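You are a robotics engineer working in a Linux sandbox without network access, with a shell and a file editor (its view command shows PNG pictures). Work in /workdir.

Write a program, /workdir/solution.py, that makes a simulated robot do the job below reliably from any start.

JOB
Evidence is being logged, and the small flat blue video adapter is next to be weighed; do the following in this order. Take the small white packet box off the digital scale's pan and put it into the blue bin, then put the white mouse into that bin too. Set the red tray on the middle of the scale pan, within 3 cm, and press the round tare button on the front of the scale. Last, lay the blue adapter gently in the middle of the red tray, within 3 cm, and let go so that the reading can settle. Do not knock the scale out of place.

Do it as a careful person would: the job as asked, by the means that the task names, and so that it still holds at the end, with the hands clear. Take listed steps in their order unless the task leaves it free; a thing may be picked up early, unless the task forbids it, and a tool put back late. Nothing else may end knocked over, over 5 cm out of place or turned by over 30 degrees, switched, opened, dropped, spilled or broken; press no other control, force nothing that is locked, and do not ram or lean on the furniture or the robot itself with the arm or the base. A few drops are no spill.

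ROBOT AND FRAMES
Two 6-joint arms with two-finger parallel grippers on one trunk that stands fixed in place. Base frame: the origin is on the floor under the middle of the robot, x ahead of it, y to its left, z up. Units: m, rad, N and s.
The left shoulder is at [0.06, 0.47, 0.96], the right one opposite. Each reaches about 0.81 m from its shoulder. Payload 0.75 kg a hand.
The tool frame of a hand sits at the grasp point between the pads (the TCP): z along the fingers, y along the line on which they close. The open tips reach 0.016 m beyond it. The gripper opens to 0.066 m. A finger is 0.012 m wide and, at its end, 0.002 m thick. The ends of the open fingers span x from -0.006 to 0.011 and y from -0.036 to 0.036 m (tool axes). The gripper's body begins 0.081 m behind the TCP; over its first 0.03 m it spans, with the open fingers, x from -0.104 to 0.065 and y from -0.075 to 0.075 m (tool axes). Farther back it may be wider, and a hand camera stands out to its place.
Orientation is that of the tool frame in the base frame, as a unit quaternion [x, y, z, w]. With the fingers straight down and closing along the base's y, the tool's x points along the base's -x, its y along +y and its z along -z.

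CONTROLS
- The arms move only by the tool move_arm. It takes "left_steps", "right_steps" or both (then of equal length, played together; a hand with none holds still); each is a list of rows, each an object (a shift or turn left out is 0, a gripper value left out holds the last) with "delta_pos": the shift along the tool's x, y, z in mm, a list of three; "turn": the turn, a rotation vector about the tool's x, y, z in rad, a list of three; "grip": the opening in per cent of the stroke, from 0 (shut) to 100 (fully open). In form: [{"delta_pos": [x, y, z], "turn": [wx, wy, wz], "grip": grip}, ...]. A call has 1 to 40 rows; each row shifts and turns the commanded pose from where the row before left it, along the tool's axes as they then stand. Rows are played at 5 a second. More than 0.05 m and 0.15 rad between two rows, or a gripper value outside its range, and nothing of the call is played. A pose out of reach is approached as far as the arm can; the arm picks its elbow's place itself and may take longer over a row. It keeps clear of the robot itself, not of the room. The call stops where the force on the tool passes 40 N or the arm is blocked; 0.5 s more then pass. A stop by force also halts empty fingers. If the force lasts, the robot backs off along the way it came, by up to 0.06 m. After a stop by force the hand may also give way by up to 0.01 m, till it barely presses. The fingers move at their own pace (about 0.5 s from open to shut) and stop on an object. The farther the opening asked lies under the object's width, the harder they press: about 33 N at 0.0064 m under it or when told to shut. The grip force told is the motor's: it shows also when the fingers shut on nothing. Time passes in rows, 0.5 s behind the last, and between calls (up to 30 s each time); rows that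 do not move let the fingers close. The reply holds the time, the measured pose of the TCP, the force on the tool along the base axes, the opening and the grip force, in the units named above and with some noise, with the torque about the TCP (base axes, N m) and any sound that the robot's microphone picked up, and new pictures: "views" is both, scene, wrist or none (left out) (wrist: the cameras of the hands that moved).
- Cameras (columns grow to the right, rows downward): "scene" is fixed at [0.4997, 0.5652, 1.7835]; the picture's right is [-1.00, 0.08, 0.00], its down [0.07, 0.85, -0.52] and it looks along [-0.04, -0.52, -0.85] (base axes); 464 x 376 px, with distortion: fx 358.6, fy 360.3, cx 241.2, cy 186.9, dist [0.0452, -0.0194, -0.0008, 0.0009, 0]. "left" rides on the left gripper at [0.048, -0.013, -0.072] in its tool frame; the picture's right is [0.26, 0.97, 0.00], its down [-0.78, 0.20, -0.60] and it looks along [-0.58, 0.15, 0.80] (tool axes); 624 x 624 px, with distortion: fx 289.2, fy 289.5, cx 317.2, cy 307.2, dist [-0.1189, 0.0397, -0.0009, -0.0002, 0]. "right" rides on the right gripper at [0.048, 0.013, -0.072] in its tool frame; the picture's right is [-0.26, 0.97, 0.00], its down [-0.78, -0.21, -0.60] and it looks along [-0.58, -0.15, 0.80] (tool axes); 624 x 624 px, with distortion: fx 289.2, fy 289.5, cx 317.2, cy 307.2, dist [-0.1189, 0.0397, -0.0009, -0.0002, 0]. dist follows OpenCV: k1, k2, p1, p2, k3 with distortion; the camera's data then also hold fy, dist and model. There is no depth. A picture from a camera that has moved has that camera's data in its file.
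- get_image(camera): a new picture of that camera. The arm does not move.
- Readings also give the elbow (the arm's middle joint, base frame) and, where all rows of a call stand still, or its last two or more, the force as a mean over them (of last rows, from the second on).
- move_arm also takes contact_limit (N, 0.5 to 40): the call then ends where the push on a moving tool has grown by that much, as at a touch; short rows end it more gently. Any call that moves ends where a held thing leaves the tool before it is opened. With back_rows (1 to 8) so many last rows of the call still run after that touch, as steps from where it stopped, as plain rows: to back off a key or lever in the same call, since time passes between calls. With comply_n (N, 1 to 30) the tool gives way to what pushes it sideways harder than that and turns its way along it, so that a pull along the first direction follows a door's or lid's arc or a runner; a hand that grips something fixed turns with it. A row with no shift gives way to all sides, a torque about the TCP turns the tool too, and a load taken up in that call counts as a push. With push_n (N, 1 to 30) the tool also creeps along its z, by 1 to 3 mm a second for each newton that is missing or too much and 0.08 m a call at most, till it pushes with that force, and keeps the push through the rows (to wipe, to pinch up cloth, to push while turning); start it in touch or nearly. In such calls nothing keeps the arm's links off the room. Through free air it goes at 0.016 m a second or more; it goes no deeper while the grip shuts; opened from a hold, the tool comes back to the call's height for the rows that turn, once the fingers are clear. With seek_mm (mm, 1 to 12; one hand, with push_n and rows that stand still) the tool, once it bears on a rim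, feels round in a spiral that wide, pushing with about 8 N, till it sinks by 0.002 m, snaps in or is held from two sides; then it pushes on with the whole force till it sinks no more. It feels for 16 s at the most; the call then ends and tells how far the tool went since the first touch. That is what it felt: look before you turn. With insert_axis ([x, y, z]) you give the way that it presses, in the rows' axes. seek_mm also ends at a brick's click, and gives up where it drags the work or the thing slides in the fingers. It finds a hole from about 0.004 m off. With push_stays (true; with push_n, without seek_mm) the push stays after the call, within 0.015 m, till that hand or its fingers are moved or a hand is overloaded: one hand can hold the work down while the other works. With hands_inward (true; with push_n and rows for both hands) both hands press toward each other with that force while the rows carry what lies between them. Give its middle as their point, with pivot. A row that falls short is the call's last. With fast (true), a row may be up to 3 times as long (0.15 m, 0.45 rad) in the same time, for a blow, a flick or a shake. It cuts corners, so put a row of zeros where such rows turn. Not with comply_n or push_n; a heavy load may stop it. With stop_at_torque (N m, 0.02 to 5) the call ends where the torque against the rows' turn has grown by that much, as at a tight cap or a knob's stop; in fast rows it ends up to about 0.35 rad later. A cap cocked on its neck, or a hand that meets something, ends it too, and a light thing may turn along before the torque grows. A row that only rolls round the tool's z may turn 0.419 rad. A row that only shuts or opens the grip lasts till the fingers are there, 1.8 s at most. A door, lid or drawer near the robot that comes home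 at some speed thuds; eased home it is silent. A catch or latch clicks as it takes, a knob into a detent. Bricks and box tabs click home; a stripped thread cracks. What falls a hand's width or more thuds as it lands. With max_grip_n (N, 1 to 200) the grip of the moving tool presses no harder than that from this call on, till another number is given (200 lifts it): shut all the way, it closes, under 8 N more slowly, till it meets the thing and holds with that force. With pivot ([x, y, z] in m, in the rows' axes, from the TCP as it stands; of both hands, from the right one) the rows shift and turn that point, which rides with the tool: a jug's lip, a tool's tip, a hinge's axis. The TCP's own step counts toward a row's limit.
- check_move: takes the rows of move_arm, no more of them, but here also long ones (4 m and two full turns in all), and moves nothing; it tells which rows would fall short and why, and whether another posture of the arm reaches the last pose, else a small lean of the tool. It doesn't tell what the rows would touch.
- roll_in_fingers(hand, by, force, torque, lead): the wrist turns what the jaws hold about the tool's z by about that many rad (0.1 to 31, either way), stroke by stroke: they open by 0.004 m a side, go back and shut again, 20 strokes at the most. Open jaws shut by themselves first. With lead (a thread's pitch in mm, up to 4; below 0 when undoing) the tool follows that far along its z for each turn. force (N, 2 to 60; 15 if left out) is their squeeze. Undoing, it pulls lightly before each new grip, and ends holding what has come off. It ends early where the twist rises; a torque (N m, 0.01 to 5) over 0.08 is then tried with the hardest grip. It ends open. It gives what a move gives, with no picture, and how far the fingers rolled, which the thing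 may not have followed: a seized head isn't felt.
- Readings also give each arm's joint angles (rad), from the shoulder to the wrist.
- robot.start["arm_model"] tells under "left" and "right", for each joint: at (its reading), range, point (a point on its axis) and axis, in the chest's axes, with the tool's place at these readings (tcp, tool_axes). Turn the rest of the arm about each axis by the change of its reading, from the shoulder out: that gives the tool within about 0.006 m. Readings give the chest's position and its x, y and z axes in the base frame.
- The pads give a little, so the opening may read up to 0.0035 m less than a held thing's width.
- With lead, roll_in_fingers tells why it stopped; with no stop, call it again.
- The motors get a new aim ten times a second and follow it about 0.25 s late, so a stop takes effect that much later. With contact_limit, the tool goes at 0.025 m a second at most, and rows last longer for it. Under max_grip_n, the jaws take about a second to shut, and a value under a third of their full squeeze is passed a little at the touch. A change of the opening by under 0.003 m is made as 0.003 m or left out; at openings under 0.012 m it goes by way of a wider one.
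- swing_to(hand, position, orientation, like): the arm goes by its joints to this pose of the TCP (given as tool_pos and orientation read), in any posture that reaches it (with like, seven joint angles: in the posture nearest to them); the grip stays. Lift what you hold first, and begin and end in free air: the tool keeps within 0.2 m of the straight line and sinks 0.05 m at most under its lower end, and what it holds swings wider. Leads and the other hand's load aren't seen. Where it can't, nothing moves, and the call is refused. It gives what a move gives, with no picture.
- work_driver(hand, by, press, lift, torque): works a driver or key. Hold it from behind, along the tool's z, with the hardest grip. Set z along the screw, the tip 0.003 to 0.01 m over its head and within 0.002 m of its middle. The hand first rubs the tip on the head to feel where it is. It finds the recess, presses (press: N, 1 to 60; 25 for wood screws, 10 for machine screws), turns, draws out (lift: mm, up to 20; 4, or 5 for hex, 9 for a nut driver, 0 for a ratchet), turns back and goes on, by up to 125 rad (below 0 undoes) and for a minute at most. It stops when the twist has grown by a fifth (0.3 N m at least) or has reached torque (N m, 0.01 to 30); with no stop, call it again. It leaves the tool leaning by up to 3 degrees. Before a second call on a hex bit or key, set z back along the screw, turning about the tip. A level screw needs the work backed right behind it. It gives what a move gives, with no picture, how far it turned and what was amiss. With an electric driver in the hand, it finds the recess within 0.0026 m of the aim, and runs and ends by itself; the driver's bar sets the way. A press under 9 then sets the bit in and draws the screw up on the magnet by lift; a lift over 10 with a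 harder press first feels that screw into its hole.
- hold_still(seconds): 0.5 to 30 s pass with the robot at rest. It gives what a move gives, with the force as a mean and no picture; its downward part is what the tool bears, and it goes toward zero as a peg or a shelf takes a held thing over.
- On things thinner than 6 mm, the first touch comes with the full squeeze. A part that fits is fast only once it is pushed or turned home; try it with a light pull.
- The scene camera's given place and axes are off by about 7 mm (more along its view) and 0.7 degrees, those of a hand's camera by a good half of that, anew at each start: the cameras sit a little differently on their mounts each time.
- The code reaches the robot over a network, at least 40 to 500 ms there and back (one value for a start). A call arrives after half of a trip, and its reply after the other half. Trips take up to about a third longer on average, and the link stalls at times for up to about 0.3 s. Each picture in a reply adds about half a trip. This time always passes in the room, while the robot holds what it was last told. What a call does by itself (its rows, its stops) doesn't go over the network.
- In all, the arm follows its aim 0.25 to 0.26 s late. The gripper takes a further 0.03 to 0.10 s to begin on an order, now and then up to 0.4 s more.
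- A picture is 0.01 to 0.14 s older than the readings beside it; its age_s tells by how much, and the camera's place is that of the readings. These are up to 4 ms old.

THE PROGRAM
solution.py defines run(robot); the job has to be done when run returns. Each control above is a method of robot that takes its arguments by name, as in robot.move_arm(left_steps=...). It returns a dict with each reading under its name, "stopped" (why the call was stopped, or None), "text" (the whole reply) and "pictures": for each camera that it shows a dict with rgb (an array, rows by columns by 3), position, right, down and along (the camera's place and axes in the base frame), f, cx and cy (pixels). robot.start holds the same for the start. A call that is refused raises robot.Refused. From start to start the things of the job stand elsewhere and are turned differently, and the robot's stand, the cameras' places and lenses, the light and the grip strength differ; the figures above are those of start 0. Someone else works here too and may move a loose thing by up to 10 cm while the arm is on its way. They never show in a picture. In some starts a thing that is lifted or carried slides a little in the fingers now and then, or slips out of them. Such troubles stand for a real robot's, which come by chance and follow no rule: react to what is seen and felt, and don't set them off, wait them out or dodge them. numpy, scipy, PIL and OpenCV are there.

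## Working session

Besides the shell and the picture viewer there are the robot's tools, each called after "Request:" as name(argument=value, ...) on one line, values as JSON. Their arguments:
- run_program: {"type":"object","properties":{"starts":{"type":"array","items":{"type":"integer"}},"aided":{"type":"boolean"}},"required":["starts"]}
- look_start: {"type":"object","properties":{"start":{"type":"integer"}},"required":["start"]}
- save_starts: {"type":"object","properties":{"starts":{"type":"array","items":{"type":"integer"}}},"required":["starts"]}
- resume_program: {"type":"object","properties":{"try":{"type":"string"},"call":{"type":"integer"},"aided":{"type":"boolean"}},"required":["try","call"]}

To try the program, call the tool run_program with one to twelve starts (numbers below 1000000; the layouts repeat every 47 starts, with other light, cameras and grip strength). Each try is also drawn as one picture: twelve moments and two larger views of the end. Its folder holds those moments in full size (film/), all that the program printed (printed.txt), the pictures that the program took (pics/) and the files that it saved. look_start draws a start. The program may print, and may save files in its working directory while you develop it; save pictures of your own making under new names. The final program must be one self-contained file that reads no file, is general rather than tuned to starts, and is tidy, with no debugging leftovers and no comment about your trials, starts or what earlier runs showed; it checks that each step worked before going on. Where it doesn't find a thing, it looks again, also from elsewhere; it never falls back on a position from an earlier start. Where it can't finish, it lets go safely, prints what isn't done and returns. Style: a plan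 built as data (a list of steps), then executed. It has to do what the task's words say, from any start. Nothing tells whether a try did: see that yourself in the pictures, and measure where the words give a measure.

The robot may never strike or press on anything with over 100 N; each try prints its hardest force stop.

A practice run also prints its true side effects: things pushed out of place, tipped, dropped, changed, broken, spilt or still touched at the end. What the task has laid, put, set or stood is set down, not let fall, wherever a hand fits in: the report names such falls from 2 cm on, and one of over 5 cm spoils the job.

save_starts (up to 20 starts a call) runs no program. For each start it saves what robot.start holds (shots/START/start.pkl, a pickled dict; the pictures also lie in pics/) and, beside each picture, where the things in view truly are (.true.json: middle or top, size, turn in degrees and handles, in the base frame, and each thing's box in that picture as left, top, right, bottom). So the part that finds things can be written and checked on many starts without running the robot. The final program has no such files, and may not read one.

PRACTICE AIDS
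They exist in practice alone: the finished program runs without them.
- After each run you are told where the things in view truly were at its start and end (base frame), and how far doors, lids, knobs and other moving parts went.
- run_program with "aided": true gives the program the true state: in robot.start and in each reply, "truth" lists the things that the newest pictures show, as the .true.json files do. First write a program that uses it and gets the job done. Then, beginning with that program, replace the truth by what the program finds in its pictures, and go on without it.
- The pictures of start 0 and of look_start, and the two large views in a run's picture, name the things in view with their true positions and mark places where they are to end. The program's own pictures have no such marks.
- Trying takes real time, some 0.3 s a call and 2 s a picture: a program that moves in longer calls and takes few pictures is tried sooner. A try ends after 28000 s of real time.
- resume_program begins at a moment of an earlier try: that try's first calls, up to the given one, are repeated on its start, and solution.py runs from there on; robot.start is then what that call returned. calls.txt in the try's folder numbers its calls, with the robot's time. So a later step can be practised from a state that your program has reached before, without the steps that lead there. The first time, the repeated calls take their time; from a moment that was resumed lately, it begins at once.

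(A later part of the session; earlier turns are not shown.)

```bash
cd /workdir; cat dev/src/d_*.py dev/src/e_*.py
```

```text
# ---------------------------------------------------------------- pictures
# Poses and points are in the camera's frame here.

class Picture:
    """A picture with its lens, and the colour channels in which the things stand out."""

    def __init__(self, camera, data):
        self.camera = camera
        self.rgb = data["rgb"]
        self.size = np.array(self.rgb.shape[1::-1])
        self.focal = np.array([data["f"], data.get("fy", data["f"])])
        self.centre = np.array([data["cx"], data["cy"]])
        self.lens = np.array(data.get("dist", np.zeros(5)))
        axes = Rotation.from_matrix(np.column_stack([data["right"], data["down"], data["along"]]))
        self.pose = frame(data["position"], axes.as_matrix())
        image = cv2.GaussianBlur(self.rgb.astype(np.float32), (0, 0), 0.9)
        red, green, blue = cv2.split(image)
        total = red + green + blue + 30
        self.channels = {
            None: np.sqrt(image / 255),
            "red": np.clip(np.minimum(red + blue - 2 * green, red - blue) / total / 0.3, 0, 1.3),
            "blue": np.clip(np.minimum(blue - red, 1.6 * (blue - green)) / total / 0.25, 0, 1.3),
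            "white": 1.5 * np.log(image.min(2) + 20),
            "dark": -np.log(image.max(2) + 20),
        }
        self.edge_maps = {}

    def project(self, points):
        """Pixels of points; those out of view come to lie far outside the picture."""
        depth = np.maximum(points[..., 2], 1e-6)
        x, y = np.clip(points[..., 0] / depth, -3, 3), np.clip(points[..., 1] / depth, -3, 3)
        k1, k2, p1, p2 = self.lens[:4]
        square = np.minimum(x * x + y * y, 3)
        radial = 1 + square * (k1 + k2 * square)
        bent = np.stack([x * radial + 2 * p1 * x * y + p2 * (square + 2 * x * x),
                         y * radial + 2 * p2 * x * y + p1 * (square + 2 * y * y)], -1)
        return bent * self.focal + self.centre

    def inside(self, pixels, margin=4):
        return ((pixels > margin) & (pixels < self.size - 1 - margin)).all(-1)

    def sample(self, colour, pixels):
        """A channel's values at a table of pixels."""
        return cv2.remap(self.channels[colour], pixels.astype(np.float32), None, cv2.INTER_LINEAR,
                         borderMode=cv2.BORDER_REPLICATE)

    def edge_map(self, colour, shrink):
        """For 16 directions, how near each pixel of the shrunk picture lies to an edge that faces that way."""
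        if (colour, shrink) not in self.edge_maps:
            image = cv2.resize(self.channels[colour], None, fx=1 / shrink, fy=1 / shrink, interpolation=cv2.INTER_AREA)
            dx, dy = (np.atleast_3d(cv2.Sobel(image, -1, *order)) / 8 for order in ((1, 0), (0, 1)))
            maps = []
            for cos, sin in ring(1, 16)[:, :2].astype(np.float32):
                across, along = dx * cos + dy * sin, length(dy * cos - dx * sin)
                fall = np.maximum((-across[..., 0] if colour else length(across)) - 1.5 * along, 0)
                strength = cv2.dilate(fall / (fall + (0.05 if colour else 0.012)), np.ones((3, 3)))
                maps.append(np.pad(cv2.GaussianBlur(strength, (0, 0), 1.0), 1))
            self.edge_maps[colour, shrink] = np.array(maps)
        return self.edge_maps[colour, shrink]


class Edges:
    """The edges of one body that a camera should see, and the edges that the picture has near them."""

    def __init__(self, picture, shape, pose, others=(), balls=np.zeros((0, 4))):
        self.picture, self.shape = picture, shape
        points, across, outline, coloured = shape.edges(pose)
        keep = picture.inside(picture.project(points))
        for other, place in others:
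            keep[keep] = ~other.hits(place, points[keep], shrink=-0.002 if other is FINGER else 0.0005).any(0)
        depth = unit(points) @ balls[:, :3].T
        keep &= ~((length(balls[:, :3]) ** 2 - depth ** 2 < balls[:, 3] ** 2) & (depth > 0)
                  & (depth < length(points)[:, None])).any(1)
        self.seen_share = (outline & keep).sum() / max(1, outline.sum())
        self.points, across, self.outline, self.coloured = points[keep], across[keep], outline[keep], coloured[keep]
        self.local = apply(inv(pose), self.points)
        self.pixels = picture.project(self.points)
        along = picture.project(self.points + 1e-4 * np.cross(unit(self.points), across)) - self.pixels
        self.normals = unit(along[:, ::-1] * (1, -1))
        self.normals *= np.sign(self.advance(self.points + 1e-4 * across))[:, None]
        slopes = np.stack([self.advance(self.points + step) for step in 1e-6 * np.eye(3)], 1) / 1e-6
        self.by_twist = np.c_[slopes, np.cross(self.points - pose[:3, 3], slopes)]

    def advance(self, points):
        """How far across its edge each point has moved in the picture."""
        return ((self.picture.project(points) - self.pixels) * self.normals).sum(-1)

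    def rough_match(self, poses, shrink):
        """For each of many poses near its own, how well a shrunk picture bears out the body's edges."""
        every = 1 + len(self.local) // 90
        pixels = self.picture.project(apply(poses, self.local[::every]))
        normals, coloured = self.normals[::every], self.coloured[::every]
        direction = np.floor(np.arctan2(normals[:, 1], normals[:, 0]) * 8 / np.pi).astype(int) % 16
        strength = np.zeros(pixels.shape[:2])
        for colour, chosen in ((self.shape.colour, coloured), (None, ~coloured)):
            maps = self.picture.edge_map(colour, shrink)
            index = np.clip((pixels[:, chosen] + 0.5) / shrink + 1, 0, np.array(maps.shape[:0:-1]) - 1).astype(int)
            strength[:, chosen] = maps[direction[chosen], index[..., 1], index[..., 0]]
        weights = np.where(self.outline[::every], 1.0, 0.4)
        return strength @ weights / weights.sum()

    def search(self, radius):
        """Note the picture's edges within so many pixels across each expected one."""
        steps = np.arange(-radius - 1.5, radius + 1.6, 0.5)
        self.offsets = steps[2:-2]
        lines = self.pixels[:, None] + steps[:, None] * self.normals[:, None]
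        profile = self.picture.sample(None, lines)
        change = length(profile[:, 2:] - profile[:, :-2]) / 0.02
        if self.shape.colour:
            profile = self.picture.sample(self.shape.colour, lines)
            change = np.where(self.coloured[:, None], (profile[:, :-2] - profile[:, 2:]) / 0.06, 0.7 * change)
        inner = np.maximum(change[:, 1:-1], 0)
        self.strength = ((inner >= change[:, 2:]) & (inner > change[:, :-2])) * inner ** 2 / (inner ** 2 + 1)

    def spill(self):
        """Which outline points have the body's own colour beyond them, as they would not if it were there."""
        if self.shape.colour not in ("red", "blue"):
            return np.zeros(len(self.pixels), bool)
        return self.coloured & (self.picture.sample(self.shape.colour, (self.pixels + 4 * self.normals)[None])[0] > 0.55)

    def pull(self, pose, width):
        """For each point of the body at this pose: its way to the edges near it, and their strength."""
        apart = self.offsets - self.advance(apply(pose, self.local))[:, None]
        weights = self.strength * np.exp(-0.5 * (apart / width) ** 2)
        total = weights.sum(1)
        return (weights * apart).sum(1) / (total + 1e-9), total


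# ---------------------------------------------------------------- where everything is

def spreads(shifts, turns):
    return np.r_[np.broadcast_to(shifts, 3), np.broadcast_to(turns, 3) * DEGREE]


# The unknowns, six numbers each, and how far off they may be at first. Each arm has offsets in its
# joints, a camera that sits off its place, and a sway that changes as its posture does.
SWAY = spreads(0.003, 0.5)
UNKNOWNS = {
    "scene": spreads(0.007, 0.7),
    **{(side, "joints"): np.array([1.3, 1.3, 1.3, 2.5, 2.5, 2.5]) * DEGREE for side in SHOULDERS},
    **{(side, "mount"): spreads((0.0025, 0.0025, 0.004), 0.4) for side in SHOULDERS},
    **{(side, "sway"): SWAY for side in SHOULDERS},
    **{name: spreads(0.01, 1) for name in SHAPES},
}
SLOTS = {key: slice(6 * index, 6 * index + 6) for index, key in enumerate(UNKNOWNS)}


class Estimate:
    """The poses of the things, hands and cameras, with their errors as one Gaussian."""

    def __init__(self):
        self.spread = np.diag(np.concatenate(list(UNKNOWNS.values())) ** 2)
        self.errors = np.zeros(len(self.spread))
        self.anchors, self.holders = {}, {}
        self.joints, self.openings, self.mounts = {}, {}, {}

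    def drift(self, key, kept, noise):
        """Keep so much of an unknown's value, and add noise to it."""
        slot, factors = SLOTS[key], np.ones(len(self.errors))
        factors[slot] = kept
        self.errors = self.errors * factors
        self.spread = self.spread * np.outer(factors, factors)
        self.spread[slot, slot] += np.diag(noise ** 2)

    def read_arm(self, side, tool):
        joints = joints_of(side, tool)
        kept = np.exp(-length(joints - self.joints.get(side, joints)) / 1.5)
        self.drift((side, "sway"), kept, SWAY * np.sqrt(1 - kept ** 2))
        self.joints[side] = joints

    def put(self, name, pose, spread, holder=None):
        """Start afresh with a thing at this pose; the spread of a held thing is in the tool's axes."""
        self.anchors[name] = inv(self.tool(holder)) @ pose if holder else pose
        self.holders[name] = holder
        self.drift(name, 0.0, spread)

    def lose(self, name):
        self.anchors.pop(name, None)
        self.holders.pop(name, None)

    def held_by(self, side):
        return next((name for name, holder in self.holders.items() if holder == side), None)

    def error(self, key, errors=None):
        return (self.errors if errors is None else errors)[..., SLOTS[key]]

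    def tool(self, side, errors=None):
        joints = self.joints[side] + self.error((side, "joints"), errors)
        return nudge(tool_of(side, joints), self.error((side, "sway"), errors))

    def joints_for(self, side, tool):
        """What the joints read when the tool truly has this pose."""
        return joints_of(side, nudge(tool, -self.error((side, "sway")))) - self.error((side, "joints"))

    def pose(self, name, errors=None):
        pose = nudge(self.anchors[name], self.error(name, errors))
        return self.tool(self.holders[name], errors) @ pose if self.holders[name] else pose

    def camera(self, picture, errors=None):
        side = picture.camera
        if side == "scene":
            return nudge(picture.pose, self.error("scene", errors))
        return self.tool(side, errors) @ nudge(self.mounts[side], self.error((side, "mount"), errors))

    def surfaces(self, name):
        """The surfaces besides the desk on which the thing could be, as (owner, pose, half size)."""
        return [(owner, self.pose(owner) @ frame(height * UP), half) for owner, (height, half) in SURFACES.items()
                if owner in self.anchors and not self.holders[owner]
                and list(SHAPES).index(owner) < list(SHAPES).index(name)]

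    def ground(self, name, points):
        """The height at which the thing would rest over each point."""
        heights = np.full(len(points), DESK_TOP)
        for _, pose, half in self.surfaces(name):
            over = (np.abs(apply(inv(pose), points)[:, :2]) < half).all(1)
            heights[over] = np.maximum(heights[over], pose[2, 3])
        return heights


class View:
    """One picture set against an estimate, which it improves."""

    def __init__(self, picture, estimate):
        self.picture, self.estimate = picture, copy.deepcopy(estimate)
        self.support, self.seen_share = {}, {}
        balls = np.vstack([arm_balls(side, estimate.tool(side), estimate.openings[side])
                           for side in SHOULDERS if side != picture.camera])
        self.balls = np.c_[apply(inv(estimate.camera(picture)), balls[:, :3]), balls[:, 3]]

    def bodies(self, errors=None):
        """Each known thing, and the fingers before the camera, as (shape, pose in the camera's frame)."""
        estimate, side = self.estimate, self.picture.camera
        to_camera = inv(estimate.camera(self.picture, errors))
        bodies = {name: (SHAPES[name], to_camera @ estimate.pose(name, errors)) for name in estimate.anchors}
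        if side != "scene":
            tool = to_camera @ estimate.tool(side, errors)
            bodies.update({index: (FINGER, tool @ place)
                           for index, place in enumerate(finger_places(estimate.openings[side]))})
        return bodies

    def edges(self, names, errors=None):
        bodies = self.bodies(errors)
        edges = {name: Edges(self.picture, *bodies[name], [bodies[key] for key in bodies if key != name], self.balls)
                 for name in names}
        self.seen_share.update({name: edges[name].seen_share for name in names})
        return {name: edges[name] for name in names if edges[name].outline.sum() >= 8}

    def guesses(self, names):
        """The likeliest few of many random values of the errors, as starting points for a fit."""
        estimate, edges = self.estimate, self.edges(names)
        draws = RANDOM.normal(size=(4000, len(estimate.errors))) * RANDOM.uniform(0.3, 1.5, (4000, 1))
        errors = estimate.errors + draws @ np.linalg.cholesky(estimate.spread).T
        bodies = self.bodies(errors)
        scores = sum(len(edges[name].local) ** 0.5 * edges[name].rough_match(bodies[name][1], 3) for name in edges)
        return list(errors[np.argsort(-scores)[:3]]) if edges else []

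    def fit(self, names, errors=None):
        """Draw the estimate onto the picture's edges, from coarse to fine, and note each body's support."""
        estimate = self.estimate
        errors = estimate.errors if errors is None else errors
        information = prior = inv(estimate.spread)
        edges = {}
        for stage in ((7, 6, 5, 4, 3), (3, 2.5, 2, 1.5), (1.5, 1.2, 1, 1)):
            edges = self.edges(names, errors)
            varied = self.bodies(errors + np.vstack([0 * errors, 1e-6 * np.eye(len(errors))]))
            slopes, scales = {}, {}
            for name in edges:
                poses = varied[name][1]
                slopes[name] = edges[name].by_twist @ gap(poses[0], poses[1:]).T / 1e-6
                doubt = np.sqrt(((slopes[name] @ estimate.spread) * slopes[name]).sum(1).mean())
                size = length(edges[name].pixels.std(0))
                scales[name] = np.clip(min(doubt, size / 4) / 7, 0.25, 1.5)
                edges[name].search(int(3 * max(1.0, stage[0] * scales[name])) + 1)
            for width in stage:
                bodies, information, pull = self.bodies(errors), prior, prior @ (estimate.errors - errors)
                for name in edges:
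                    own_width = max(1.0, width * scales[name])
                    way, total = edges[name].pull(bodies[name][1], own_width)
                    weights = total / (total + 0.15) / (3 * own_width) ** 2
                    information = information + slopes[name].T @ (slopes[name] * weights[:, None])
                    pull = pull + slopes[name].T @ (weights * way)
                errors = errors + 1.4 * np.linalg.solve(information, pull)
        bodies = self.bodies(errors)
        for name, found in edges.items():
            total = found.pull(bodies[name][1], 1.5)[1]
            self.support[name] = np.where(found.spill(), -1, np.minimum(total / 0.4, 1))[found.outline].mean()
        self.merit = sum(self.support[name] * found.outline.sum() for name, found in edges.items())
        self.strain = (errors - estimate.errors) @ prior @ (errors - estimate.errors)
        estimate.errors, estimate.spread = errors, inv(information)
        self.found_edges = edges
        return self
```

```bash
cd /workdir; cat dev/src/f_*.py dev/src/h_*.py
```

```text
# ---------------------------------------------------------------- finding things

WORK_AREA = (np.array([0.2, -0.75]), np.array([0.85, 0.75]))
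CLEAR, SUPPORTED, REFUTED = 0.78, 0.62, 0.35  # shares of a thing's outline that a picture bears out


def likely_spots(view, name, rest, around, radius):
    """Spots on the desk or a surface over which the thing's middle may be, with the picture's cell of each."""
    picture, estimate, shape = view.picture, view.estimate, SHAPES[name]
    camera = estimate.camera(picture)
    distance = length(camera[:3, 3] - (around if radius < 1 else (0.5, camera[1, 3] / 2, DESK_TOP)))
    size = length(shape.high[:2] - shape.low[:2]) / 2 * picture.focal[0] / distance
    shrink = int(np.clip(size / 14, 1, 4))
    grid = block(*(np.arange(-0.1 * side, 1.1 * side, 2 * shrink) for side in picture.size), [1])
    rays = np.c_[(grid[:, :2] - picture.centre) / picture.focal, grid[:, 2]] @ camera[:3, :3].T
    half_height = np.ptp(shape.corners @ rest[2]) / 2
    spots, cells = [], []
    for level, height in enumerate([DESK_TOP] + [pose[2, 3] for _, pose, _ in estimate.surfaces(name)]):
        span = (height + half_height - camera[2, 3]) / np.minimum(rays[:, 2], -1e-6)
        points = camera[:3, 3] + rays * span[:, None] - half_height * UP
        keep = (span > 0) & ((points[:, :2] > WORK_AREA[0]) & (points[:, :2] < WORK_AREA[1])).all(1)
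        keep &= (length((points - around)[:, :2]) < radius) & (np.abs(estimate.ground(name, points) - height) < 1e-6)
        if shape.colour and keep.any():
            extent = np.sort(shape.high[:2] - shape.low[:2])
            probes = np.vstack([ring(0.28 * extent[0], 6), ring(0.8 * extent[1], 8)]) + half_height * UP
            pixels = picture.project(apply(inv(camera), points[keep][None] + probes[:, None]))
            values = np.hstack([picture.sample(shape.colour, chunk)
                                for chunk in np.array_split(pixels, 1 + keep.sum() // 30000, axis=1)])
            keep[keep] = np.sort(values[:6], axis=0)[-3] - np.sort(values[6:], axis=0)[2] > 0.35
        spots.append(points[keep])
        cells.append(np.floor(grid[keep, :2] / 70) @ (1, 100) + 10000 * level)
    return np.vstack(spots), np.concatenate(cells), size, shrink


def rough_poses(view, name, around, radius, rests):
    """The few poses of the thing that match the picture best, out of a grid of spots and turns."""
    shape, to_camera = SHAPES[name], inv(view.estimate.camera(view.picture))
    others = [body for key, body in view.bodies().items() if key != name]
    ranked = []
    for rest in rests:
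        spots, cells, size, shrink = likely_spots(view, name, rest, around, radius)
        span = TURNS.get(name, np.pi)
        rotations = about(2, np.linspace(-span, span, 4 * int(span * max(size / shrink, 9) / 7 + 1), endpoint=False))
        for cell, rotation in itertools.product(np.unique(cells), rotations @ rest):
            poses = resting(name, rotation, spots[cells == cell])
            edges = Edges(view.picture, shape, to_camera @ resting(name, rotation, spots[cells == cell].mean(0)))
            if edges.seen_share > 0.3:
                scores = edges.rough_match(to_camera @ poses, shrink)
                ranked.append((scores.max() * edges.seen_share ** 0.3, poses[scores.argmax()]))
    rescored = []
    for score, pose in sorted(ranked, key=lambda entry: -entry[0])[:40]:
        edges = Edges(view.picture, shape, to_camera @ pose, others, view.balls)
        if edges.seen_share > 0.3:
            rescored.append((edges.rough_match(to_camera @ pose[None], shrink)[0] * edges.seen_share ** 0.3, pose))
    chosen = []
    for _, pose in sorted(rescored, key=lambda entry: -entry[0]):
        if not any(near(pose, other, 0.015, 25 * DEGREE) for other in chosen):
            chosen.append(pose)
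    return chosen[:6]


def looks_white(view, name):
    """Whether the thing is without hue and lighter than the desk, which a grey one is not."""
    edges = view.found_edges[name]
    pixels = edges.pixels[edges.outline]
    inner, outer = (np.log(view.picture.sample(None, (pixels.mean(0) + (pixels - pixels.mean(0)) * factor)[None])[0] ** 2
                           + 0.01) for factor in (0.55, 1.5))
    (red, green, blue), around = np.percentile(inner, 70, axis=0), np.median(outer[:, 1])
    if view.estimate.pose(name)[2, 3] > DESK_TOP + 0.004:
        return red - blue > -0.8
    return -0.13 < red - blue < 0.3 and 0.15 < green - around < 0.9


def search(view, name, around, radius, rests):
    """The thing's pose where the picture shows it clearly, and how well it is borne out."""
    best, best_score = None, 0.0
    for pose in rough_poses(view, name, around, radius, rests):
        trial = View(view.picture, view.estimate)
        trial.estimate.put(name, pose, spreads((0.012, 0.012, 0.0005), (0.5, 0.5, 10)))
        trial.fit([name])
        support, share = trial.support.get(name, 0.0), trial.seen_share[name]
        if support < CLEAR or share < 0.35 or (SHAPES[name].colour == "white" and not looks_white(trial, name)):
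            continue
        score = support * share ** 0.2
        if score > best_score:
            best, best_score = trial.estimate.pose(name), score
    return best, best_score


# ---------------------------------------------------------------- moving the arms

class Setback(Exception):
    """Something did not go as planned; the step looks afresh and tries again."""


FAST, CAREFUL, SLOW = 0.03, 0.012, 0.004  # m a row
STRETCHED = 0.65  # the elbow's bend


def joint_lag(joints, drag):
    """How far the joints trail their command: they sag, and friction drags against their last movement."""
    reach = UPPER_ARM * np.sin(joints[1]) + FOREARM * np.sin(joints[1] + joints[2])
    friction = np.array([2.4, 6.6 + 28 * reach, 8, 2.5, 4, 2.6])
    return (drag * friction - (0, 57 * reach - 5, 4.5, 0, 0, 0)) / 1000


def line(start, end, pace, spin=0):
    """Poses from start to end that turn about the vertical and lean by the least; spin adds whole turns."""
    x, y, z, w = Rotation.from_matrix(end[:3, :3] @ start[:3, :3].T).as_quat(canonical=True)
    yaw = 2 * np.arctan2(z, w) + 2 * np.pi * spin
    lean = rotvec(end[:3, :3] @ (about(2, yaw) @ start[:3, :3]).T)
    way = end[:3, 3] - start[:3, 3]
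    count = int(max(length(way), (abs(yaw) + length(lean)) * 0.25) / pace) + 1
    share = np.linspace(0, 1, count + 1)[1:]
    leans = turn(share[:, None] * (about(2, yaw * (share - 1)) @ lean))
    return frame(start[:3, 3] + share[:, None] * way, leans @ about(2, yaw * share) @ start[:3, :3])


def route(side, start, end, balls, obstacles, pace):
    """The lowest path of up, across and down that keeps the balls on the tool clear of the obstacles."""
    paths = []
    for height, inward, spin in itertools.product(np.arange(0.88, 1.22, 0.025), (0, 0.08), (0, -1, 1)):
        corners = [start, *(within_reach(side, shift(pose, max(0, height - pose[2, 3]) * UP)) for pose in (start, end)), end]
        if inward:
            corners[1:3] = [shift(pose, (-inward, 0, 0)) for pose in corners[1:3]]
        legs = [line(a, b, pace, spin * (index == 1)) for index, (a, b) in enumerate(zip(corners, corners[1:]))
                if not near(a, b, 1e-4, 1e-3)]
        path = within_reach(side, np.concatenate([start[None], *legs]))
        joints = joints_of(side, path)
        if np.abs(np.diff(joints, axis=0)).max(initial=0) > 1:
            continue
        cost = crowding(path, balls, obstacles, 0.03) + 20 * excess(np.abs(joints[:, 4] - 1.27), 0.85, 0.05)
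        cost += excess(np.abs(joints[:, 5]), 2.95, 0.02)
        paths.append((cost.max() + 0.05 * cost.sum() + 0.03 * len(path), path))
    if not paths:
        raise Setback("no way for the arm")
    return min(paths, key=lambda entry: entry[0])[1]


class Arm:
    """Drives one arm so that its hand truly goes where it is asked to, in spite of its soft joints."""

    def __init__(self, side, cell):
        self.side, self.cell = side, cell
        self.bias, self.drag = np.zeros(6), np.zeros(6)
        joints = joints_of(side, self.reading(cell.robot.start))
        self.command = tool_of(side, joints + joint_lag(joints, self.drag))

    def reading(self, reply):
        rotation = Rotation.from_quat(reply[f"{self.side}_orientation"]).as_matrix()
        return frame(reply[f"{self.side}_tool_pos"], rotation)

    @property
    def joints(self):
        return self.cell.estimate.joints[self.side]

    @property
    def tool(self):
        return self.cell.estimate.tool(self.side)

    @property
    def opening(self):
        return self.cell.estimate.openings[self.side]

    @property
    def load(self):
        return self.cell.estimate.held_by(self.side)

    @property
    def hold(self):
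        """The load's pose in the tool frame."""
        return inv(self.tool) @ self.cell.estimate.pose(self.load)

    @property
    def stretch(self):
        """From 0 for a bent arm to 1 for a straight one, which is less exact."""
        return np.clip((1.1 - self.joints[2]) / 0.5, 0, 1)

    def balls(self, opening):
        """Balls that fill the hand and its load, in the tool frame."""
        if not self.load:
            return hand_balls(opening)
        balls = thing_balls(self.load)
        return np.vstack([hand_balls(self.opening), np.c_[apply(self.hold, balls[:, :3]), balls[:, 3]]])

    def lead(self, joints, drag):
        """The command that brings the joints to these angles."""
        ahead = joints + self.bias + joint_lag(joints, drag)
        ahead[2] = max(ahead[2], 0.12)
        return tool_of(self.side, ahead)

    def play(self, commands, opening=None, **options):
        """Send the commands as rows; the fingers move on the way, or after it if it is a single step."""
        poses = [self.command]
        for command in commands:
            poses += list(line(poses[-1], command, 0.036))
        poses.append(poses[-1])
        rows = [{"delta_pos": (1000 * step[:3, 3]).tolist(), "turn": rotvec(step[:3, :3]).tolist()}
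                for step in inv(poses[:-1]) @ poses[1:]]
        rows[-1] = {}
        if opening is not None:
            rows[-1 if len(commands) == 1 else 0]["grip"] = 100 * opening / FULL_OPENING
        for first in range(0, len(rows), 40):
            reply = self.cell.robot.move_arm(**{f"{self.side}_steps": rows[first:first + 40]}, **options)
            self.cell.read(reply)
            self.command = poses[min(first + 40, len(rows))]
            if reply["stopped"]:
                self.command, self.bias, self.drag = self.reading(reply), np.zeros(6), np.zeros(6)
                break
        return reply

    def commands(self, path):
        """The commands for a path.

        Where the lift and the elbow of a stretched arm move against each other, their friction reads as a large
        force. So there they take turns, first the one that raises the hand.
        """
        commands, last = [], self.joints
        for joints in self.cell.estimate.joints_for(self.side, path):
            self.drag = drag = np.clip(self.drag + (joints - last) / 0.003, -1, 1)
            if min(last[2], joints[2]) > STRETCHED or drag[1] * drag[2] > -0.3:
                commands.append(self.lead(joints, drag))
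            else:
                lowering, raising = np.eye(6)[[1, 2] if drag[1] > 0 else [2, 1]]
                for start, end in itertools.pairwise(np.linspace(last, joints, 2 + int(abs(joints[2] - last[2]) / 0.07))):
                    raised = end - (lowering - np.eye(6)[4]) * (lowering @ (end - start))
                    commands += 2 * [self.lead(raised, drag * (1 - 1.3 * lowering))]
                    commands += 2 * [self.lead(end, drag * (1 - 1.3 * raising))]
                self.drag = drag * (1 - 1.3 * raising)
            last = joints
        return commands, last

    def follow(self, path, opening=None, touching=False):
        """Go through the poses. A stop of the stretched arm may come of its friction, so it tries on from there."""
        for _ in range(4):
            commands, joints = self.commands(path)
            reply = self.play(commands, opening)
            if self.load and ("left the tool" in str(reply["stopped"])
                              or self.opening < max(HANDLING[self.load].width - 0.012, 0.0004)):
                self.cell.dropped(self.load)
            if not reply["stopped"]:
                if not touching:
                    self.bias += np.clip(joints - self.joints, -0.012, 0.012)
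                return reply
            if self.joints[2] > STRETCHED + 0.15:
                break
            path = path[length(gap(path, self.tool) * spreads(1, 10)).argmin():]
        self.cell.bumped(self)

    def go(self, goal, pace=CAREFUL, tolerance=0.002):
        """Go straight to a pose."""
        self.arrive(within_reach(self.side, line(self.tool, goal, pace), 0.006), tolerance)

    def arrive(self, path, tolerance, opening=None):
        """Follow the path and correct what is left of the way; where something blocks it, go back a little."""
        way_back = np.concatenate([path[-2::-1], self.tool[None]])[:4]
        self.follow(path, opening)
        tolerance += 0.003 * self.stretch
        for _ in range(3):
            before = self.tool
            if near(before, path[-1], tolerance, 10 * tolerance):
                break
            self.follow(path[-1:])
            if near(self.tool, before, 0.003, 1) and not near(self.tool, path[-1], 0.01, 1):
                self.bias[:] = 0
                self.follow(way_back)
                self.cell.bumped(self)

    def travel(self, goal, opening=None, tolerance=0.006):
        """Go to a pose over or around whatever is in the way; an empty hand opens as asked."""
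        pace, opening = (0.7 * FAST, None) if self.load else (FAST, opening)
        balls = self.balls(max(self.opening, opening or 0))
        self.arrive(route(self.side, self.tool, goal, balls, self.cell.standing(), pace), tolerance, opening)

    def grip(self, opening, **options):
        """Cease to push, and move the fingers."""
        self.drag *= 0.3
        self.play([self.lead(self.joints, self.drag)], opening, **options)

    def withdraw(self, way, distance):
        """Draw the hand back the way it came."""
        start = self.tool
        self.follow(within_reach(self.side, np.concatenate([
            line(start, shift(start, 0.03 * way), 2 * SLOW),
            line(shift(start, 0.03 * way), backed_off(self.side, start, way, max(distance, 0.035)), CAREFUL)]), 0.006))
```

```bash
cd /workdir; cat dev/src/g_*.py
```

```text
# ---------------------------------------------------------------- choosing grasps and places

@dataclass(frozen=True)
class Handling:
    """How a thing may be held and set down."""
    pinches: tuple  # each: the point between the pads, the axis they close on, the play along the thing
    width: float
    tip_depths: tuple  # how far under the thing's top the fingertips may go
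    force: float
    lean: float  # the tilt at setting down that begins to matter


HANDLING = {
    "box": Handling((((0, 0, 0.055), 1, 0.02),), 0.05, (0.03, 0.05), 14, 5 * DEGREE),
    "mouse": Handling((((0, -0.003, 0.01), 0, 0.003),), 0.061, (0.035, 0.0355), 25, 10 * DEGREE),
    "tray": Handling(tuple(((0, side * 0.038, 0.015), 1, 0.055) for side in (-1, 1))
                     + tuple(((side * 0.078, 0, 0.015), 0, 0.012) for side in (-1, 1)),
                     0.004, (0.0155, 0.016), 25, 3 * DEGREE),
    "adapter": Handling((((0, 0, 0.008), 0, 0.004),), 0.04, (0.013, 0.0135), 15, 4 * DEGREE),
}
HOVER, LOWERING = 0.065, 0.11


def approach_opening(name):
    return min(FULL_OPENING, HANDLING[name].width + 0.028)


def release_opening(name):
    return min(FULL_OPENING, HANDLING[name].width + 0.012)


def excess(values, limit, scale):
    return (np.maximum(values - limit, 0) / scale) ** 2


@functools.cache
def thing_balls(name):
    """Points spread evenly over the thing's edges, as balls of no size."""
    points = np.vstack([SHAPES[name].corners, SHAPES[name].points])
    chosen, apart = [], length(points - SHAPES[name].middle)
    for _ in range(44):
        chosen.append(points[apart.argmax()])
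        apart = np.minimum(apart, length(points - chosen[-1]))
    return np.c_[chosen, np.zeros(len(chosen))]


def crowding(places, balls, obstacles, margin, floor=0.0):
    """The cost of balls that ride on the places and come near the obstacles; the floor itself may be touched."""
    points = apply(places, balls[:, :3])
    points[..., 2] = np.maximum(points[..., 2], np.asarray(floor)[..., None] + balls[:, 3] + margin)
    room = points[..., 2] - DESK_TOP
    for name, pose in obstacles.items():
        room = np.minimum(room, SHAPES[name].distance(pose, points, margin + balls[:, 3].max()))
    room = (room - balls[:, 3]).min(-1)
    return excess(-room, -margin, margin / 2) + excess(-room, -0.004, 0.0006)


def awkwardness(side, tool):
    """The cost of a posture near the end of the arm's reach or of a joint's range."""
    joints, reach = joints_of(side, tool), overreach(side, tool)
    return (excess(reach, -0.025, 0.015) + excess(reach, 0, 0.001) + excess(-reach, 0.33, 0.02)
            + excess(np.abs(joints[..., 3]), 1.2, 0.3) + excess(np.abs(joints[..., 4] - 1.25), 0.8, 0.05)
            + excess(np.abs(joints[..., 5]), 2.75, 0.04) + (joints[..., 5] / 4) ** 2)


def backed_off(side, tool, way, distance):
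    return within_reach(side, shift(tool, way * distance))


@dataclass
class Transfer:
    """One hand taking a thing to a surface. Its free choices are numbers from -1 to 1."""
    side: str
    name: str
    owner: str
    centred: bool
    hold: np.ndarray = None  # the thing's pose in the tool frame, once it is held
    CHOICES = 14

    def take(self, choices, poses):
        """The grasp, the way back from it and its cost."""
        pinch, flip, tilt, slide, depth, back, bank = choices.T[:7]
        handling, pose = HANDLING[self.name], poses[self.name]
        index = np.minimum((pinch + 1) / 2 * len(handling.pinches), len(handling.pinches) - 1).astype(int)
        point, axis, play = (np.array(column)[index] for column in zip(*handling.pinches))
        closing = (pose[..., :3, :3] @ np.eye(3)[axis][..., None])[..., 0]
        heading = np.arctan2(closing[:, 1], closing[:, 0]) + np.where(flip > 0, 0.5, -0.5) * np.pi
        tilt, bank = (20 + 50 * tilt) * DEGREE, 1.5 * handling.lean * bank
        rotation = turn(bank[:, None] * about(2, heading)[..., 0]) @ pointing(heading, tilt)
        heights = apply(pose, SHAPES[self.name].corners)[..., 2]
        spot = apply(pose, point[:, None])[:, 0] + (slide * play)[:, None] * about(2, heading)[..., 0]
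        spot -= 0.008 * rotation[..., 2]
        spot[:, 2] = (heights.max(-1) - np.interp(depth, (-1, 1), handling.tip_depths)
                      + 0.005 * np.abs(np.sin(tilt)) + TIP * np.cos(tilt)
                      + np.abs(np.sin(bank)) * approach_opening(self.name) / 2)
        tool = frame(spot, rotation)
        way = unit(UP * (1 - back[:, None]) - rotation[..., 2] * (1 + back[:, None]))
        cost = (tilt / 0.7) ** 2 + slide ** 2 + 0.2 * (1 - depth) + 0.2 * (1 - back) + 2.0 * (index > 1)
        cost += (3 * bank / handling.lean) ** 2 + excess(np.abs(closing[:, 2]), 0.3, 0.01)
        cost += self.passage(tool, way, (0, 0.03, HOVER), approach_opening(self.name), poses, heights.min(-1))
        return tool, way, cost

    def passage(self, tool, way, distances, opening, poses, floor, hold=None):
        """The cost of the hand, and of what it holds, on the last stretch to a pose."""
        balls = hand_balls(opening)
        fingers, body = balls[:-len(BODY_BALLS)], balls[-len(BODY_BALLS):]
        others = {name: pose for name, pose in poses.items() if name != self.name}
        cost = awkwardness(self.side, tool) + excess(overreach(self.side, shift(tool, way * 0.04)), 0.002, 0.002)
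        worst = 0
        for distance in distances:
            place = backed_off(self.side, tool, way, distance)
            here = crowding(place, body, poses, 0.016) + crowding(place, fingers, others, 0.009, floor)
            if hold is not None:
                here += crowding(place @ hold, thing_balls(self.name), others, 0.012, floor)
            worst = np.maximum(worst, here)
        return cost + worst

    def put(self, choices, poses, hold):
        """The thing's pose at letting go, the way back from there and the cost; poses gets its pose at rest."""
        x, y, yaw, pitch, roll, drop, back = choices.T[7:]
        handling, shape = HANDLING[self.name], SHAPES[self.name]
        height, half = SURFACES[self.owner]
        surface = poses[self.owner] @ frame(height * UP)
        offset = np.c_[x, y] * (0.016 if self.centred else half)
        spot = apply(surface, np.c_[offset, 0 * x][:, None])[:, 0]
        level = about(2, yaw * 1.1 * np.pi) @ rest_of(poses[self.name])
        lean, drop = 3 * handling.lean * np.c_[pitch, roll, 0 * x], 0.014 * np.maximum(drop, 0)
        pose = resting(self.name, turn(lean) @ level, spot + drop[:, None] * UP)
        poses[self.name] = resting(self.name, level, spot)
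        tool = pose @ inv(hold)
        way = unit(UP * (1 - back[:, None]) - tool[:, :3, 2] * (1 + back[:, None]))
        spare = (half - np.abs(apply(inv(surface) @ pose, shape.corners)[..., :2]).max(1)).min(1)
        tips = apply(tool, hand_balls(release_opening(self.name))[:, :3])[..., 2].min(1) - 0.0025 - spot[:, 2]
        cost = (length(lean) / handling.lean) ** 2 + (drop / 0.005) ** 2 + excess(-tips, 0, 0.001) + 0.1 * (1 + back)
        cost += excess(-spare, -0.012, 0.005) + excess(-spare, -0.005, 0.0006) + self.centred * (length(offset) / 0.006) ** 2
        cost += self.passage(tool, way, (0, 0.035, 0.065, 0.088, LOWERING), release_opening(self.name), poses, spot[:, 2], hold)
        return pose, way, cost


def rest_of(pose):
    """The rotation that rests a thing on the side that is lowest now."""
    upward = pose.reshape(-1, 4, 4)[0, 2, :3]
    axis = np.eye(3)[np.abs(upward).argmax()] * np.sign(upward[np.abs(upward).argmax()])
    return about(0, np.pi) if axis[2] < 0 else turn(np.cross(axis, UP) * np.pi / 2)


def levelled(pose):
    """The rotation that a thing comes to when it is let go on a surface."""
    rest = rest_of(pose)
    yaw = pose[:3, :3] @ rest.T
    return about(2, np.arctan2(yaw[1, 0] - yaw[0, 1], yaw[0, 0] + yaw[1, 1])) @ rest


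@dataclass
class Course:
    """Transfers with the choices made for them, and for the first one the grasp and the pose at letting go."""
    transfers: list
    choices: np.ndarray
    cost: float
    grasp: np.ndarray
    grasp_way: np.ndarray
    target: np.ndarray
    target_way: np.ndarray


def play_through(transfers, choices, poses):
    """The cost of each row of choices for transfers done one after the other, and the poses of the first."""
    poses, total, first = dict(poses), 0, None
    for transfer, own in zip(transfers, np.split(choices, len(transfers), axis=1)):
        grasp, grasp_way, cost, hold = np.zeros((len(own), 4, 4)), np.zeros((len(own), 3)), 0, transfer.hold
        if hold is None:
            grasp, grasp_way, cost = transfer.take(own, poses)
            hold = inv(grasp) @ poses[transfer.name]
        if transfer.name != transfers[0].name:
            cost = np.minimum(cost, 10 + np.log1p(cost))  # a later thing can be handed over on the pan
        target, target_way, put_cost = transfer.put(own, poses, hold)
        total = total + cost + put_cost
        first = first or (grasp, grasp_way, target, target_way)
    return total, first


def climb(transfers, poses, start=None):
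    """Good choices for the transfers: random ones are varied and mixed, and ever fewer of the best are kept."""
    size, rounds = Transfer.CHOICES, 14 * len(transfers) + 8
    choices = RANDOM.uniform(-1, 1, (2000, size * len(transfers)))
    choices *= np.tile([1, 1, 1, 1, 1, 1, 0.3, 0.6, 0.6, 1, 0.4, 0.4, 0.5, 1], len(transfers))
    if start is not None:
        choices[0] = start
    costs = play_through(transfers, choices, poses)[0]
    for count, step in zip(np.geomspace(80, 3, rounds).astype(int), np.geomspace(0.5, 0.04, rounds)):
        order = np.argsort(costs)[:count]
        choices, costs = choices[order], costs[order]
        shape = (count, 400 // count, choices.shape[1])
        change = RANDOM.normal(size=shape) * step * RANDOM.lognormal(0, 0.8, shape[:2] + (1,))
        tries = np.clip(choices[:, None] + change * (RANDOM.random(shape) < 3.5 / shape[2]), -1, 1)
        mixed = RANDOM.random(shape[:2] + (len(transfers),)) < 0.1 * (len(transfers) > 1)
        tries = np.where(mixed.repeat(size, -1), choices[RANDOM.integers(count, size=shape[:2])], tries)
        tried = play_through(transfers, tries.reshape(-1, shape[2]), poses)[0].reshape(shape[:2])
        better = tried.min(1) < costs
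        choices[better], costs[better] = tries[np.arange(count), tried.argmin(1)][better], tried.min(1)[better]
    best = choices[costs.argmin()]
    return Course(transfers, best, costs.min(), *(part[0] for part in play_through(transfers, best[None], poses)[1]))


def best_course(transfers, poses, start=None):
    """The course of least cost; the search is repeated where the room is tight but not hopelessly so."""
    courses = [climb(transfers, poses, start)]
    while len(courses) < 3 and 6 * len(transfers) < min(course.cost for course in courses) < 300:
        courses.append(climb(transfers, poses))
    return min(courses, key=lambda course: course.cost)
```

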